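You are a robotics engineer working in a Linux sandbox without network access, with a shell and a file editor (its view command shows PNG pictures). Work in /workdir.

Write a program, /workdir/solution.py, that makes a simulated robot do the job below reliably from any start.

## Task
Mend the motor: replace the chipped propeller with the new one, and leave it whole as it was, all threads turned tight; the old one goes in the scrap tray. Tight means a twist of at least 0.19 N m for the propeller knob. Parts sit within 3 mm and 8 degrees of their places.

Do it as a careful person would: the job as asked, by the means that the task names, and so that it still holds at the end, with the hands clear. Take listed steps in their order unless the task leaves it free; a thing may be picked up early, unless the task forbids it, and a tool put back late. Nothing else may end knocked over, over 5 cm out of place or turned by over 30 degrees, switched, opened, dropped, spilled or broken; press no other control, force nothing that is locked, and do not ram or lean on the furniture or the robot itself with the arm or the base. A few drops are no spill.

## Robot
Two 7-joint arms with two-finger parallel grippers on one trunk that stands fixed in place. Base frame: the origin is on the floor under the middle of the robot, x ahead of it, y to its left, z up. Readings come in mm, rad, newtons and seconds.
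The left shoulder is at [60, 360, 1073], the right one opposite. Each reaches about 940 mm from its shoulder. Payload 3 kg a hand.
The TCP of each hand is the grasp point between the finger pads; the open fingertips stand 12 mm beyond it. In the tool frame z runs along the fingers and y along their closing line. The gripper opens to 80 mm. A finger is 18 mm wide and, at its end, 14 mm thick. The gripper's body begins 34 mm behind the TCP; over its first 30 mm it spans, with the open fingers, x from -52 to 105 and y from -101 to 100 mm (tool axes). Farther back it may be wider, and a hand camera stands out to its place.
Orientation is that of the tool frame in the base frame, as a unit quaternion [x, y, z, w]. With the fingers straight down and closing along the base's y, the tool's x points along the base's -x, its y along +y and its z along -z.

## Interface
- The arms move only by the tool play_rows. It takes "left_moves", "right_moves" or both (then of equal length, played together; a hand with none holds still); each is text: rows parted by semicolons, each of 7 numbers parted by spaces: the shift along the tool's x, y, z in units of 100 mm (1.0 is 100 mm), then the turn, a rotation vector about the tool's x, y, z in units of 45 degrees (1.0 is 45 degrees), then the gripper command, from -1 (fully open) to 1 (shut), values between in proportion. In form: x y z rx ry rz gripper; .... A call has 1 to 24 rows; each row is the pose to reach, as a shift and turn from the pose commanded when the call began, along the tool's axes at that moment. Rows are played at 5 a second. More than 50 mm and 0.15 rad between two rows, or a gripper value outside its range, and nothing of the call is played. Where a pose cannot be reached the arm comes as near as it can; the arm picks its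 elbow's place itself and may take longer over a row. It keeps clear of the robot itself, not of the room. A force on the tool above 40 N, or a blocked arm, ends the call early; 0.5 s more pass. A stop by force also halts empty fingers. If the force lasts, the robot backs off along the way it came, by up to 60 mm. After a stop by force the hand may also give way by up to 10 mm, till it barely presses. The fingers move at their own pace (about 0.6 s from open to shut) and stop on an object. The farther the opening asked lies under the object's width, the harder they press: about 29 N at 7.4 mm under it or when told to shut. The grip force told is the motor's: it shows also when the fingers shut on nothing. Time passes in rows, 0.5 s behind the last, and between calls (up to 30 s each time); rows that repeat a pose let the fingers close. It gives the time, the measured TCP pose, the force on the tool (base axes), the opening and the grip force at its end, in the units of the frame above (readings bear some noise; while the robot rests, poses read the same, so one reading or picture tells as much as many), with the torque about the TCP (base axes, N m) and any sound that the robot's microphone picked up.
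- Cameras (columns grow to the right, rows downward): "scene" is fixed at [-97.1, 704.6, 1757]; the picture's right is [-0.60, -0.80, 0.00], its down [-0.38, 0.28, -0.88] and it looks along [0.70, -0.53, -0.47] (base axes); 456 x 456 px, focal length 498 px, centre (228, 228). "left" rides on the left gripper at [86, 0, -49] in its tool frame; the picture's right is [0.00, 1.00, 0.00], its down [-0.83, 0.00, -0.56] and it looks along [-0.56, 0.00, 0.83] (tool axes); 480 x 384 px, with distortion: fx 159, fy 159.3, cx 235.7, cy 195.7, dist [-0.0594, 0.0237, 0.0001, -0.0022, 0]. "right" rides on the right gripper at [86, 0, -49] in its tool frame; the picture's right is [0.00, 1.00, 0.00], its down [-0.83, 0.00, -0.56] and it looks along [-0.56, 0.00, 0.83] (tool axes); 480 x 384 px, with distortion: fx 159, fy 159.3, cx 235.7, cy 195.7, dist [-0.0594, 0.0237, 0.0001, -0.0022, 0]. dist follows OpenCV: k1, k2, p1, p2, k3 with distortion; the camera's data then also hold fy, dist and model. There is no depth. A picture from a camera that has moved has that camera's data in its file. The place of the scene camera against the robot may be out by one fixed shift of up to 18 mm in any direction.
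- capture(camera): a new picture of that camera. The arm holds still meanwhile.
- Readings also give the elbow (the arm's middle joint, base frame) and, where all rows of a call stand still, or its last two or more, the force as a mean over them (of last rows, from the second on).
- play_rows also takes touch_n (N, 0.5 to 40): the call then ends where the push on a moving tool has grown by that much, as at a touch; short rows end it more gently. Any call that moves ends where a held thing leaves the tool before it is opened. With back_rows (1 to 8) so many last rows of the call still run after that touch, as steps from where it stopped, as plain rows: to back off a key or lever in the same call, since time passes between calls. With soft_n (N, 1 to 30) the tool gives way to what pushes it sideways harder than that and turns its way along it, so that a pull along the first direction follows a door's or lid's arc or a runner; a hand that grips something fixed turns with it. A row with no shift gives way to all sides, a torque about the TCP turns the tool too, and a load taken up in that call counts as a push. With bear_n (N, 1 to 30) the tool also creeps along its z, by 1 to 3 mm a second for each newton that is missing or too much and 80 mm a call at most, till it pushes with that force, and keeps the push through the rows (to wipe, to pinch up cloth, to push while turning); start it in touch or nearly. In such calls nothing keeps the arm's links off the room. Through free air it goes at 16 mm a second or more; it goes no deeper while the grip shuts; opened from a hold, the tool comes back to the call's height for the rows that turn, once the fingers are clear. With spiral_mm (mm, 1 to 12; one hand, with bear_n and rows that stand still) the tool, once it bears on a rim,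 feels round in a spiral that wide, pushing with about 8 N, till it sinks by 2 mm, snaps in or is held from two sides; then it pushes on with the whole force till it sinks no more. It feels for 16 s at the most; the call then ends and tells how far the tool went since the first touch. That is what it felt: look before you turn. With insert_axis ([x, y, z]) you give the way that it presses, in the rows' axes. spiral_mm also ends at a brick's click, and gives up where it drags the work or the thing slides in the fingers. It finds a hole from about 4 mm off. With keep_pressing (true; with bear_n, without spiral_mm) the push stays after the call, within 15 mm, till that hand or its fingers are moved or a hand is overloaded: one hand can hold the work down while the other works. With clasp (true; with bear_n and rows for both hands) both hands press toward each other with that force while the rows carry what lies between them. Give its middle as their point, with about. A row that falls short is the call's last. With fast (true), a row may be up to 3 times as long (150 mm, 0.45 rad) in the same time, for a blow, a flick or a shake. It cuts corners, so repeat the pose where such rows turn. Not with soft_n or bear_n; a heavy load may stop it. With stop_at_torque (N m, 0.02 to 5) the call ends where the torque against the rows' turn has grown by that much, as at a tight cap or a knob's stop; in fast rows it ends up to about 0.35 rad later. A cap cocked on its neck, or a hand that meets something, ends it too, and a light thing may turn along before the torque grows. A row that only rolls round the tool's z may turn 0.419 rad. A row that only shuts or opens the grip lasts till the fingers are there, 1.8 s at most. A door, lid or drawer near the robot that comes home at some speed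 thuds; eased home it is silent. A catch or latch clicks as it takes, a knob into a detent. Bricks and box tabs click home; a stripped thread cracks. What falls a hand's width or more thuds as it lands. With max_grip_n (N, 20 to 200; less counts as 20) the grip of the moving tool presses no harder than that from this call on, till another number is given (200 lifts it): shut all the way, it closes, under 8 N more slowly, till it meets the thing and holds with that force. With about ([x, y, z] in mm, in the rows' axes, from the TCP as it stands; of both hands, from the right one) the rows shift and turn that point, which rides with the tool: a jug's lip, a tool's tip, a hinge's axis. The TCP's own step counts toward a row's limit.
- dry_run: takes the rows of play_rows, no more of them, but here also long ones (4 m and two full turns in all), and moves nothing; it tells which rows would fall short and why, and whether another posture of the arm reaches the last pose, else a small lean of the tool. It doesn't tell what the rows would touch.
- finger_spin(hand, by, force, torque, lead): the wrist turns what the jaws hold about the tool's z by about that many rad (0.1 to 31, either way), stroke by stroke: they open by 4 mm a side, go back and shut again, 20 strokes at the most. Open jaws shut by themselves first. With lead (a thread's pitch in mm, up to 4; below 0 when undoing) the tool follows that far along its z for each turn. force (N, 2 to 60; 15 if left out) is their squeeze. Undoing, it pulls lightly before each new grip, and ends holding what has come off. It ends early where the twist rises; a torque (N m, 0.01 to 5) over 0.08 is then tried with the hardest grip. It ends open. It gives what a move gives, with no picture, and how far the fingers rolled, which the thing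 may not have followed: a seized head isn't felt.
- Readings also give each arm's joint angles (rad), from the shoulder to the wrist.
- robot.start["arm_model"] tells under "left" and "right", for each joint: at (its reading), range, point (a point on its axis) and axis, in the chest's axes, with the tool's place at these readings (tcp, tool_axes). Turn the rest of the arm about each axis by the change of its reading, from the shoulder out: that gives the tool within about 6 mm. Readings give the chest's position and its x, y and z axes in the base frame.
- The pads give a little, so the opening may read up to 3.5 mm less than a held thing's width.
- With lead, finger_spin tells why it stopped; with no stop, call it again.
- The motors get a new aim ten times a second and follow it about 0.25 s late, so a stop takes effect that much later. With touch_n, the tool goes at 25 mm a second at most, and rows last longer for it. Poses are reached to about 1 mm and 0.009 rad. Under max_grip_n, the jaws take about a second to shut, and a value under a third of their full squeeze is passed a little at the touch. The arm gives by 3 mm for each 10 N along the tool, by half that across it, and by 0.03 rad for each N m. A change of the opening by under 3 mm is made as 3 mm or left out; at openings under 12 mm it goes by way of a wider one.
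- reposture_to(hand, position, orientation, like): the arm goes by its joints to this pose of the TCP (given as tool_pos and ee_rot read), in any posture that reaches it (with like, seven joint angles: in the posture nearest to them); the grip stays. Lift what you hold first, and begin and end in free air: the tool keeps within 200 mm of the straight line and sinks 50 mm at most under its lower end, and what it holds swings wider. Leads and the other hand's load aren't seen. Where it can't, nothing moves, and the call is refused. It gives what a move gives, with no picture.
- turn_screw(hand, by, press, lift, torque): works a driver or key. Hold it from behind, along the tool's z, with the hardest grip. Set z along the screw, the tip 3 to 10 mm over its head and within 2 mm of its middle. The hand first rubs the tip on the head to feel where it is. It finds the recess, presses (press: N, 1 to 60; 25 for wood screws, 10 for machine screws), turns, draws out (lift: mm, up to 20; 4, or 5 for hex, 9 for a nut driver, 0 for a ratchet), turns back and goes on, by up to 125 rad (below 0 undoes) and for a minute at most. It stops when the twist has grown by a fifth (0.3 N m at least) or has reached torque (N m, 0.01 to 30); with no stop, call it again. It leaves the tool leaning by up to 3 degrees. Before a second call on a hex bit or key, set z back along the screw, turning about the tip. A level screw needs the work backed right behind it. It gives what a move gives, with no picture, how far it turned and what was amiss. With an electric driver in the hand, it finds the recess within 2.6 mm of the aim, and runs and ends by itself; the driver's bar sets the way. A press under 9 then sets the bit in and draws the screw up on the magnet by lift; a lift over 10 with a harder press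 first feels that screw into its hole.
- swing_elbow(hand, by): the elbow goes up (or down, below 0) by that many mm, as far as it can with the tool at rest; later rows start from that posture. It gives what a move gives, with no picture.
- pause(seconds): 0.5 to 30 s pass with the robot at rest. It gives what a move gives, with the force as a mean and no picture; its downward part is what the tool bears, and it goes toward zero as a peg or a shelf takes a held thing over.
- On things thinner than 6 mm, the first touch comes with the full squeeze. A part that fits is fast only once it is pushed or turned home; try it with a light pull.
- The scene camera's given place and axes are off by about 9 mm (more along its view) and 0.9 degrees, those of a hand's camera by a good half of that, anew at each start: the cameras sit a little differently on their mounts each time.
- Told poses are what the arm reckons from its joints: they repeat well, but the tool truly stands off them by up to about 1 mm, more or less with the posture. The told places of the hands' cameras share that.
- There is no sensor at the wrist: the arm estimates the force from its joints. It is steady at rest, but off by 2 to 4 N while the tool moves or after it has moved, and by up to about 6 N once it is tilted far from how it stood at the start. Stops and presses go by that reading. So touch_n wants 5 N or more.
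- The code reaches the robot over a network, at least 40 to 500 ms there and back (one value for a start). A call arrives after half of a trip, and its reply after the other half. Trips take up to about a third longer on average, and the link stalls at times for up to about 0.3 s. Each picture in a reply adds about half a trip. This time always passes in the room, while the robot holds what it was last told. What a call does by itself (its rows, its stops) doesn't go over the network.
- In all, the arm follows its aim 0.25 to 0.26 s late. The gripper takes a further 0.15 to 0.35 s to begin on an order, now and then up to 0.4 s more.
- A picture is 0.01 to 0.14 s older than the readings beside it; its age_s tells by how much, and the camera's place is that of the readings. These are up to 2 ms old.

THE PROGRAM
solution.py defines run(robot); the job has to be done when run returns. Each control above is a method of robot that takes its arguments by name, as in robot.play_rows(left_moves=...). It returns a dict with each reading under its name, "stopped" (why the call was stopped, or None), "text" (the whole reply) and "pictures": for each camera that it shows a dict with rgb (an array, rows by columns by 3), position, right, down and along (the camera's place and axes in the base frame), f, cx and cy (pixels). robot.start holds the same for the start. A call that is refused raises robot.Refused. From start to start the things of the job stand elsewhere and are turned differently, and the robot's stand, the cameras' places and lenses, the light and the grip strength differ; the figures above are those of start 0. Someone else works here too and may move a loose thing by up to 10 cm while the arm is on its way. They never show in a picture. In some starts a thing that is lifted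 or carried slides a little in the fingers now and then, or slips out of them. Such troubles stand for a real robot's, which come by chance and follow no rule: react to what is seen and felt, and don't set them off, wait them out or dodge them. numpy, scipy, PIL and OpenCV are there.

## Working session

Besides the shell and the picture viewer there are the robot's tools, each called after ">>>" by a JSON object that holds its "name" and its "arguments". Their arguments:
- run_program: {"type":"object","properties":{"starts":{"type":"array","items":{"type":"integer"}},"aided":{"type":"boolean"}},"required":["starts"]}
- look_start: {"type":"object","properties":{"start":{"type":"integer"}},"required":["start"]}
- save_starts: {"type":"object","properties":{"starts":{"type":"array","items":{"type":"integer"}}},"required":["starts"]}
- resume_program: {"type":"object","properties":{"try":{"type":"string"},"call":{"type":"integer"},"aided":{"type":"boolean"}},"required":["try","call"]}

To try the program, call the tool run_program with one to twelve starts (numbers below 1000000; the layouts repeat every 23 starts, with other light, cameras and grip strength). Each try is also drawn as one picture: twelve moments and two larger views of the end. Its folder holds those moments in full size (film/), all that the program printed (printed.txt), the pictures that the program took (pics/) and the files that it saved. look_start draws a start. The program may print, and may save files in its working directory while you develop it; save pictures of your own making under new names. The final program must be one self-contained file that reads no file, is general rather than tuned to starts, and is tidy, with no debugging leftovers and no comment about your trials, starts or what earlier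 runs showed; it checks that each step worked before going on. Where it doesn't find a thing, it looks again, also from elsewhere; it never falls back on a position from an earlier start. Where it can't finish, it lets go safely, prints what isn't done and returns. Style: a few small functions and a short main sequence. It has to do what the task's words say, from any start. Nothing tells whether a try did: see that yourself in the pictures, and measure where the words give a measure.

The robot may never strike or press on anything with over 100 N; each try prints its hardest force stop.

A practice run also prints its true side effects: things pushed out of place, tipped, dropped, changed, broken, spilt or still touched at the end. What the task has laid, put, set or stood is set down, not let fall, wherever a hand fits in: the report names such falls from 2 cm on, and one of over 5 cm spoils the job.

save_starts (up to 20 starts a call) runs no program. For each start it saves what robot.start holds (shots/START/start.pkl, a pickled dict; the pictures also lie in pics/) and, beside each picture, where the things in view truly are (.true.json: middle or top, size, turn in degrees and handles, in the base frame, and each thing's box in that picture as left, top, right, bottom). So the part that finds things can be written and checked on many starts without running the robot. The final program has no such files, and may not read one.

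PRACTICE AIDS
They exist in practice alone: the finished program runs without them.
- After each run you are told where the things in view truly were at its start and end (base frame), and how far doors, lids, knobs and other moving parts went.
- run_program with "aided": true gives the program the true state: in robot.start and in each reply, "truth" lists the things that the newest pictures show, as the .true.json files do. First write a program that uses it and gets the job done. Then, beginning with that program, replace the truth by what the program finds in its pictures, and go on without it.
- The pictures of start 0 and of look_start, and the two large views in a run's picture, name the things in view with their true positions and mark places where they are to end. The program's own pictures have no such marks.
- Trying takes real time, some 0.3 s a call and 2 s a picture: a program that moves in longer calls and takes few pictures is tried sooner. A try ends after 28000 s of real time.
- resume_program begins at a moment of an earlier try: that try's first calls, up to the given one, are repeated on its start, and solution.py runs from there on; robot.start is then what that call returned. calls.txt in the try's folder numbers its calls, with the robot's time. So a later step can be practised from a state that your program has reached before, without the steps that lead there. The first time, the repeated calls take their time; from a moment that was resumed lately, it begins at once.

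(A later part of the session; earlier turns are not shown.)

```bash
    others = [other.at for other in bench.things if other.colour == thing.colour and other is not thing
              and other.at is not None and not other.on_shaft]
    z, step = bench.z + thing.height / 2, 10 if thing.radius > 50 else 30
    _, at, yaw = match_outline([photo], thing, near, z, span, 5 if thing.radius > 50 else 2.5,
                               np.arange(0, thing.period, step), others)
    score, at, yaw = match_outline([photo], thing, at, z, 8, thing.radius / 70, yaw + np.linspace(-step, step, 31))
    if score < 0.55:
        return False
    if thing.grips and np.linalg.norm(photo.picture["position"] - np.array([at.real, at.imag, z])) < 190:
        score, at = match_bore(photo, thing, at, bench.z + thing.height)
        if score < 0.2:
            return False
    thing.at, thing.yaw = at, yaw
    return True


def lookouts(bench, hand):
    """Yield photos of the bench from one place overhead after another."""
    for shift in (-130 + 170j, -130 - 170j, -260, -60 + 380j, 60 + 120j, 60 - 120j, -260 - 250j):
        at = bench.shaft + complex(shift.real, shift.imag * hand.sign) * turn(bench.yaw)
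        travel(bench, hand, (hand.nearest(at, bench.z + OVERHEAD + 40), bench.z + OVERHEAD + 40, 0), within=4)
        if not hand.load:
            hand.jaws(80)
        yield hand.look()


def search(bench, hand, thing):
    if not any(locate(bench, photo, thing, bench.shaft, 600) for photo in lookouts(bench, hand)):
        raise Stuck(f"the {thing.name} is not to be found")


def survey(bench, hand):
    """Map the bench from overhead: bare wood, the card that leans behind the motor, the loose things."""
    photos = [photo for _, photo in zip(range(2), lookouts(bench, hand))]
    local = grid(600, 5)[60:190]
    bench.area = bench.shaft + local * turn(bench.yaw)
    wood = np.any([photo.plan(photo.colours, bench.area, bench.z) == WOOD for photo in photos], 0)
    wood = cv2.medianBlur(np.uint8(wood), 3)
    bench.room = 5 * cv2.distanceTransform(np.pad(wood, 1), cv2.DIST_L2, 5)[1:-1, 1:-1]
    white = np.any([photo.plan(photo.white, bench.area, bench.z) == 1 for photo in photos], 0)
    white &= (wood == 0) & (local.real > 30) & (abs(local.imag - 260) < 260)
    card = spread(~spread(~spread(white, 7), 13), 6)
    depth = 5 * np.cumsum(card, 0)
    posts = card & (depth % 30 == 20) & (depth < 200) & (local.imag % 25 == 0)
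    bench.card = [(at, 16, bench.z, bench.z + 1.4 * d) for at, d in zip(bench.area[posts], depth[posts])]
    for thing in bench.things:
        if not thing.on_shaft and thing is not hand.load:
            near, span = (bench.shaft, 600) if thing.at is None else (thing.at, 130)
            if not any(locate(bench, photo, thing, near, span) for photo in photos) and thing.at is None:
                search(bench, hand, thing)


# ---------------------------------------------------------------- handling

def best_grip(bench, hand, part, at, yaw):
    """The clearest way for the hand to grip the part if it lay so: (gap, pose)."""
    grips = [(drawback, (at + offset * turn(yaw), bench.foot(part) + part.hold, tool_yaw))
             for offset, twist, drawback in part.grips for tool_yaw in hand.yaws(at, yaw + twist, 360)]
    gaps = bench.clearance(hand, [pose for _, pose in grips], 40, but=part)
    merits = [min(gap, 25) - drawback - abs(pose[2] - hand.pose[2]) / 60 for gap, (drawback, pose) in zip(gaps, grips)]
    return gaps[np.argmax(merits)], grips[np.argmax(merits)][1]


def straddle(bench, hand, part):
    """Bring the open fingers down round a part; one on the bench is first looked at from close by."""
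    for _ in range(5):
        if not part.on_shaft and not bench.reaches(hand, part.at):
            raise Mishap(f"the {part.name} lies out of the {hand.side} hand's reach")
        gap, (at, z, yaw) = best_grip(bench, hand, part, part.at, part.yaw)
        if gap < -5 and not part.on_shaft:
            raise Stuck(f"there is no room to grip the {part.name}")
        travel(bench, hand, (at, z + 40, yaw), within=0.8)
        if part.on_shaft:
            break
        hand.jaws(80)
        if not locate(bench, hand.look(), part, part.at, 130):
            search(bench, hand, part)
            continue
        at, z, yaw = best_grip(bench, hand, part, part.at, part.yaw)[1]
        if abs(at - hand.pose[0]) < 8 and abs(yaw - hand.pose[2]) < 14:
            break
    else:
        raise Mishap(f"the {part.name} isn't where it was seen")
    hand.jaws(part.width + 17)
    hand.move((at, z + 26, yaw), within=0.6)
    if hand.feel(z) > z + 2.5:
        raise Mishap(f"the fingers don't get down round the {part.name}")


def take(bench, hand, part):
    """Grip a part and lift it clear of the bench, or draw it off the shaft."""
    straddle(bench, hand, part)
    if part is bench.knob and part.on_shaft and not any("come off" in hand.spin(-4) for _ in range(7)):
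        raise Stuck("the knob doesn't come off")
    hand.grasp(part)
    at, z, yaw = hand.pose
    if part.on_shaft:
        hand.move((at, bench.z + SHAFT_TIP + part.hold + 14, yaw), 5, within=3)
        part.on_shaft = False
    else:
        hand.move((at, z + 40, yaw), 10, within=3)


def see_load(hand):
    """Measure where the load's hole lies in the hand."""
    part, (at, z, yaw) = hand.load, hand.pose
    score, bore = match_bore(hand.look(), part, at, z - part.hold + part.height, 12)
    if score < 0.2:
        raise Mishap(f"the {part.name} has shifted in the fingers")
    hand.offset = (bore - at) / turn(yaw)


def set_down(hand, floor):
    z = floor + hand.load.hold
    if hand.feel(z - 8) > z + 12:
        raise Mishap(f"something lies under the {hand.load.name}")
    hand.release()


def set_aside(bench, hand, taker):
    """Set the load on bare wood near the motor, where the taker has room to grip it."""
    part, z = hand.load, bench.z + hand.load.hold
    large = part.radius > 50
    wish = bench.shaft + (-160 if large else -90 + 170j * hand.sign) * turn(bench.yaw)
    places, room = bench.area[::3, ::3].ravel(), bench.room[::3, ::3].ravel()
    order = np.argsort(abs(places - wish) - 4 * np.minimum(room, 80))
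    for margin in (20, 12, 5):
        for at in places[order][room[order] > 30 + margin]:
            if not all(bench.reaches(arm, at + 25 * turn(arm.bearing(at))) for arm in (hand, taker)):
                continue
            for yaw in hand.yaws(at, bench.yaw + 90 - hand.twist, 30):
                ends = at + np.array([-70, 70]) * large * turn(yaw + hand.twist)
                if (all(room[abs(places - end).argmin()] > 25 + margin for end in ends)
                        and bench.clearance(hand, [(at, z, yaw)], OVERHEAD)[0] > margin
                        and best_grip(bench, taker, part, at, yaw + hand.twist)[0] > margin):
                    travel(bench, hand, (at, z + 30, yaw))
                    return set_down(hand, bench.z)
    raise Stuck(f"there is no free place for the {part.name}")


def lay_in_tray(bench, hand):
    """Lay the held propeller lengthwise in the tray, which is looked at from its side, then from over it."""
    box, z = bench.tray, bench.z + 4 + hand.load.hold
    for _ in range(4):
        if not bench.reaches(hand, box.at):
            raise Mishap(f"the tray stands out of the {hand.side} hand's reach")
        poses = [(box.at, z, yaw) for yaw in hand.yaws(box.at, box.yaw + 4 - hand.twist, 180)]
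        at, _, yaw = poses[np.minimum(bench.clearance(hand, poses, 50, but=box), 20).argmax()]
        travel(bench, hand, (at, z + 50, yaw))
        if not locate(bench, hand.look(), box, at, 130):
            search(bench, hand, box)
        if abs(box.at - at) < 14 and abs(turn(box.yaw + 4 - hand.twist - yaw).imag) < 0.12:
            return set_down(hand, bench.z + 4)
    raise Mishap("the tray isn't where it was seen")


def onto_shaft(bench, hand, yaw, force):
    """Lower the load's hole onto the shaft, feeling round for it if it bears; the TCP's height when home."""
    part = hand.load
    over, home = bench.z + SHAFT_TIP + 10 + part.hold, bench.z + part.seat + part.hold
    travel(bench, hand, (bench.shaft, bench.z + OVERHEAD, yaw))
    hand.move((bench.shaft, over, yaw))
    see_load(hand)
    hand.move((bench.shaft - hand.offset * turn(yaw), over - 3, yaw), within=0.45)
    if hand.feel(home - 6) > home + 3:
        hand.play([np.zeros(6)] * 5, bear_n=force, spiral_mm=4)
    return home


def fit_washer(bench, hand):
    home = onto_shaft(bench, hand, hand.yaws(bench.shaft, hand.pose[2], 30)[0], 8)
    if hand.pose[1] > home + 2.5 and hand.feel(home - 18, 28) > home + 2.5:
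        raise Mishap("the washer doesn't go down the shaft")
    hand.load.on_shaft = True
    hand.release()


def fit_propeller(bench, hand):
    """Push the propeller down, turned as the old one was, so that its slot takes the drive pin."""
    yaw = hand.yaws(bench.shaft, bench.yaw - 90 - hand.twist, 180)[0]
    home = onto_shaft(bench, hand, yaw, 28)
    for swing in (0, 3, -3, 6, -6, 10, -10):
        if hand.pose[1] > home + 12 and swing:
            break
        hand.push((*hand.pose[:2], yaw + swing), 3)
        if hand.feel(home - 20, 30) < home + 2:
            hand.load.on_shaft = True
            return hand.release()
    raise Mishap("the new propeller doesn't go home")


def start_knob(bench, hand, lobe):
    """Set the knob on the shaft and turn it, without letting go, until it resists a pull."""
    onto_shaft(bench, hand, max(hand.yaws(bench.shaft, lobe - hand.twist, 120)), 8)
    hand.roll(min(240, hand.pose[2] - hand.easy_yaw(bench.shaft) + 150), 22, bear_n=6)
    at, z, yaw = hand.pose
    hand.push((at, z + 10, yaw), 2)
    if hand.pose[1] > z + 2:
        raise Mishap("the knob hasn't taken the thread")
    hand.push((at, z + 3, yaw), 2)
    hand.load.on_shaft = True
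    hand.release()


def recover(bench, hand, part, taker):
    """After a mishap, get the hand empty and clear, and find out where the part is."""
    if not hand.load:
        hand.jaws(max(hand.opening, part.width + 17))
    over_motor = abs(hand.pose[0] - bench.shaft) < 30
    hand.rise(bench.z + (OVERHEAD if over_motor else part.hold + 45), 6)
    if hand.load:
        part.on_shaft = False
        set_aside(bench, hand, taker)
    elif not part.on_shaft:
        search(bench, hand, part)


def bring(bench, part, put, choose_hand=None):
    """Have the chosen hand take a part and put it; after a mishap, begin again from where the part is."""
    hand, trouble = bench.worker, None
    for _ in range(9):
        taker = choose_hand() if choose_hand else bench.worker
        try:
            if trouble:
                recover(bench, hand, part, taker)
                trouble = None
            hand = bench.worker if part.on_shaft else hand_for(bench, part, taker)
            call_up(bench, hand)
            take(bench, hand, part)
            if hand is taker:
                return put(bench, hand)
            set_aside(bench, hand, taker)
        except Mishap as mishap:
            trouble = mishap
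            print(f"Trying again: {mishap}.")
    raise Stuck(str(trouble))


def hand_for(bench, thing, first):
    """The hand that reaches a thing on the bench: first, if that one does."""
    for hand in (first, *bench.hands):
        if bench.reaches(hand, thing.at):
            return hand
    raise Stuck(f"the {thing.name} is out of reach")


def see_knob(bench, hand):
    """Look at the knob on the shaft and note its turn; how far it stands over its seat."""
    part, top = bench.knob, knob_top(bench)
    hand.rise(top + 36, 10)
    hand.jaws(80)
    hand.move((bench.shaft, top + 36, hand.pose[2]))
    photo = hand.look()
    eye = photo.picture["position"]
    ring = match_bore(photo, part, bench.shaft, top, 14)[1]
    proud = (eye[2] - top) * (1 - abs((bench.shaft - complex(*eye[:2])) / (ring - complex(*eye[:2]))))
    part.at = bench.shaft
    part.yaw = match_outline([photo], part, part.at, top + proud - part.height / 2, 2, 0.4, range(0, 120, 2))[2]
    return proud


def tighten_knob(bench):
    """Run the knob down, see that it sits on its seat, and try its twist with a fresh grip."""
    hand, part = bench.worker, bench.knob
    for _ in range(4):
        proud = see_knob(bench, hand)
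        at, z, yaw = best_grip(bench, hand, part, part.at, part.yaw)[1]
        yaw, was = hand.yaws(at, yaw, 120)[0], yaw
        at = bench.shaft + (at - bench.shaft) * turn(yaw - was)
        hand.move((at, z + 36, yaw), within=0.6)
        hand.jaws(54)
        hand.feel(z + np.clip(proud, 0, 7) - 1)
        if proud < 1.5:
            hand.grasp(part)
            hand.roll(12, 24, stop_at_torque=TWIST)
            tight = "torque" in (hand.reply["stopped"] or "")
            hand.release()
            if tight:
                return
            hand.move((at, z + 26, yaw))
            hand.feel(z - 1)
        any(hand.spin(4, torque=TWIST) for _ in range(5))
    raise Stuck("the knob doesn't come tight on its seat")


def let_go(bench):
    """Set down whatever is still held, and take both hands clear."""
    for hand in sorted(bench.hands, key=lambda hand: hand.load is None):
        for _ in range(2):
            try:
                if hand.load:
                    recover(bench, hand, hand.load, hand)
                hand.jaws(max(hand.opening, 72))
                park(hand, bench.z + OVERHEAD)
                break
            except (Mishap, Stuck, hand.robot.Refused) as trouble:
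                print(f"While clearing the {hand.side} hand: {trouble}.")


def run(robot):
    bench = Bench(robot)

    def to_bench(bench, hand):
        set_aside(bench, hand, hand)

    lobe = []
    steps = [
        ("find the motor", lambda: (spot_motor(bench), measure_motor(bench), lobe.append(bench.knob.yaw))),
        ("take the knob off", lambda: (survey(bench, bench.worker), bring(bench, bench.knob, to_bench))),
        ("take the washer off", lambda: bring(bench, bench.washer, to_bench)),
        ("scrap the chipped propeller", lambda: (survey(bench, bench.worker), bring(
            bench, bench.old, lay_in_tray, lambda: hand_for(bench, bench.tray, bench.worker)))),
        ("fit the new propeller", lambda: bring(bench, bench.new, fit_propeller)),
        ("put the washer back", lambda: bring(bench, bench.washer, fit_washer)),
        ("put the knob back", lambda: bring(bench, bench.knob, lambda bench, hand: start_knob(bench, hand, lobe[0]))),
        ("tighten the knob", lambda: tighten_knob(bench)),
    ]
    try:
        while steps:
            steps[0][1]()
            print(f"Done: {steps.pop(0)[0]}.")
    except (Mishap, Stuck, robot.Refused) as trouble:
        print(f"Stopped: {trouble}. Not done: {', '.join(name for name, _ in steps)}.")
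    if bench.z is not None:
        let_go(bench)
E
cat > dev.py <<'E'


# ================= practice logging (not in the final program)
import pickle as _pk, sys as _sys, traceback as _tb
_LOG=[]; _F=open('trace.txt','w'); _T={}; _B=[]
def _p(*a): print(*a,file=_F,flush=True)
def _c(p): return 'None' if p is None else f'({p.real:.1f},{p.imag:.1f})'
def _tr(name):
    t=[v for k,v in _T.items() if name in k]
    return f"T{t[0].get('centre',t[0].get('top'))} y{t[0]['yaw']} t{t[0].get('tilt')}" if t else ''
class _Proxy:
    def __init__(s,r): s.r=r; s.start=r.start; s.Refused=r.Refused; s.n=0; s.last=r.start
    def __getattr__(s,name):
        def f(**kw):
            rep=getattr(s.r,name)(**kw); s.n+=1
            for t in rep.get('truth') or []: _T[t['name']]=t
            st=[fr.name for fr in _tb.extract_stack() if fr.name in globals() and fr.name[0]!='_' and fr.name not in('run','bring')]
            who='/'.join(st[-2:])
            if name=='capture':
                _LOG.append(dict(name=f'{s.n}',who=who,side=kw['camera'],pic=rep['pictures'][kw['camera']],truth=rep.get('truth'),rep={k:v for k,v in s.last.items() if k!='pictures'}))
                _p(s.n,who,'capture',kw['camera']); return rep
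            s.last=rep; h=kw.get('hand') or ('left' if 'left_moves' in kw else 'right')
            a=Rotation.from_quat(rep[h+'_ee_rot']).apply([-1,0,0])
            ex=[l[:110] for l in rep['text'].split('\n') if not l.startswith(('left_','right_','chest','clock','left joints','right joints','stops so far'))]
            ex=['touch' if 'changed by as much' in l else l for l in ex]
            ld=[x.load for x in _B[0].hands if x.side==h][0] if _B else None
            _p(s.n,who,h[0],f"t{rep['clock']:.0f}",rep[h+'_tool_pos'],f"y{np.degrees(np.arctan2(a[1],a[0])):.1f}",'F',rep[h+'_force'],'Tz',rep[h+'_ft_torque'][2],'w',rep[h+'_width'],rep[h+'_grasp_force'],' '.join(f'{k}={v}' for k,v in kw.items() if k in('touch_n','bear_n','spiral_mm','stop_at_torque','torque')),ex or '',_tr(ld.name) if ld else _tr('knob') if name=='finger_spin' else '')
            return rep
        return f
def _wrap(name,say):
    f=globals()[name]
    def _g(*a,**k):
        r=f(*a,**k); _p('  >',name,say(r,*a)); return r
    globals()[name]=_g
_S=[0]
_mo=match_outline
def match_outline(*a,**k):
    r=_mo(*a,**k); _S.append(r[0]); return r
_wrap('match_bore',lambda r,ph,part,*a:f'{part.name} {r[0]:.2f} {_c(r[1])}')
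_wrap('locate',lambda r,b,ph,t,*a:f'{t.name} {r} {_S[-1]:.2f} {_c(t.at)} y{t.yaw:.1f} {_tr(t.name)}')
_wrap('spot_motor',lambda r,b:f'{max(_S):.2f} {_c(b.shaft)} {b.z} {b.worker.side} {_tr("chipped")}')
_wrap('fit_camera',lambda r,b,h,d:f'{h.side} {_c(r[0])} {r[1]:.1f} mount {h.mount[:3].round(1)} {np.degrees(h.mount[3:]).round(2)} res {[round(float(np.linalg.norm(project(p.picture,h.mount,r[0],r[1]+290)-u)),2) for p,u in h.sights]}')
_wrap('measure_motor',lambda r,b:f'{_c(b.shaft)} z {b.z:.1f} old {b.old.yaw} knob {b.knob.yaw} {_tr("chipped")}')
_wrap('see_load',lambda r,h:f'offset {_c(h.offset)} {_tr(h.load.name)}')
_wrap('see_knob',lambda r,b,h:f'proud {r:.1f} yaw {b.knob.yaw} {_tr("knob")}')
_bi=Bench.__init__
def _init(s,r): _bi(s,r); _B.append(s)
Bench.__init__=_init
_print=print
def print(*a,**k):
    _print(*a,**k)
    if 'file' not in k: _print('##',*a,file=_F,flush=True)
_run=run
def run(robot):
    try: _run(_Proxy(robot))
    finally:
        b=_B[0]
        for e in _LOG: e['mount']=[h.mount for h in b.hands if h.side==e['side']][0]
        _pk.dump(_LOG,open('log.pkl','wb'))
        _pk.dump(dict(z=b.z,shaft=b.shaft,yaw=b.yaw,card=b.card,area=b.area,room=b.room,worker=b.worker.side,mounts=[h.mount for h in b.hands]),open('bench.pkl','wb'))
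E
cat main.py dev.py > solution.py; python3 -c "import main"; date
```

```text
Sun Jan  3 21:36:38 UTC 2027
```

>>> {"name": "run_program", "arguments": {"starts": [2], "aided": true}}

```text
start 2: the program ran to its end; ended at 48 s after 26 calls; force stops 0; side effects: none; picture: runs/011_start2/film.png
truly, at the start (base frame, mm): new propeller middle [621.0, 119.0, 760.0], turned 169.0 degrees; propeller knob middle [714.0, -61.0, 1022.0], turned -88.0 degrees; chipped propeller middle [714.0, -58.0, 983.0], turned -88.0 degrees; scrap tray top [711.0, -329.0, 744.0], turned -68.0 degrees
truly, at the end (base frame, mm): new propeller middle [621.0, 119.0, 760.0], turned 169.0 degrees; anode washer middle [714.0, -58.0, 1008.0], turned -88.0 degrees; propeller knob middle [714.0, -61.0, 1022.0], turned -88.0 degrees; chipped propeller middle [714.0, -58.0, 983.0], turned -88.0 degrees; scrap tray top [711.0, -329.0, 744.0], turned -68.0 degrees
Stopped: the right camera doesn't make out the knob. Not done: find the motor, take the knob off, take the washer off, scrap the chipped propeller, fit the new propeller, put the washer back, put the knob back, tighten the knob.
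```

```bash
cd /workdir; grep -E '^(  >|##)' runs/011*/trace.txt | cut -c1-200 | head -70
```

```text
  > spot_motor 0.39 (727.0,-57.0) 724.0 right T[714.0, -58.0, 983.0] y-88.0 t0
  > match_bore knob 0.35 (720.8,-62.2)
  > match_bore knob 0.44 (717.8,-52.1)
  > match_bore knob 0.40 (712.2,-66.5)
  > match_bore knob 0.37 (708.0,-63.0)
  > match_bore knob 0.45 (705.8,-57.6)
  > match_bore knob 0.47 (724.7,-57.1)
  > match_bore knob 0.17 (712.2,-52.4)
  > match_bore knob 0.39 (728.1,-54.9)
  > match_bore knob 0.19 (724.0,-59.1)
## Stopped: the right camera doesn't make out the knob. Not done: find the motor, take the knob off, take the washer off, scrap the chipped propeller, fit the new propeller, put the washer back, put t
```

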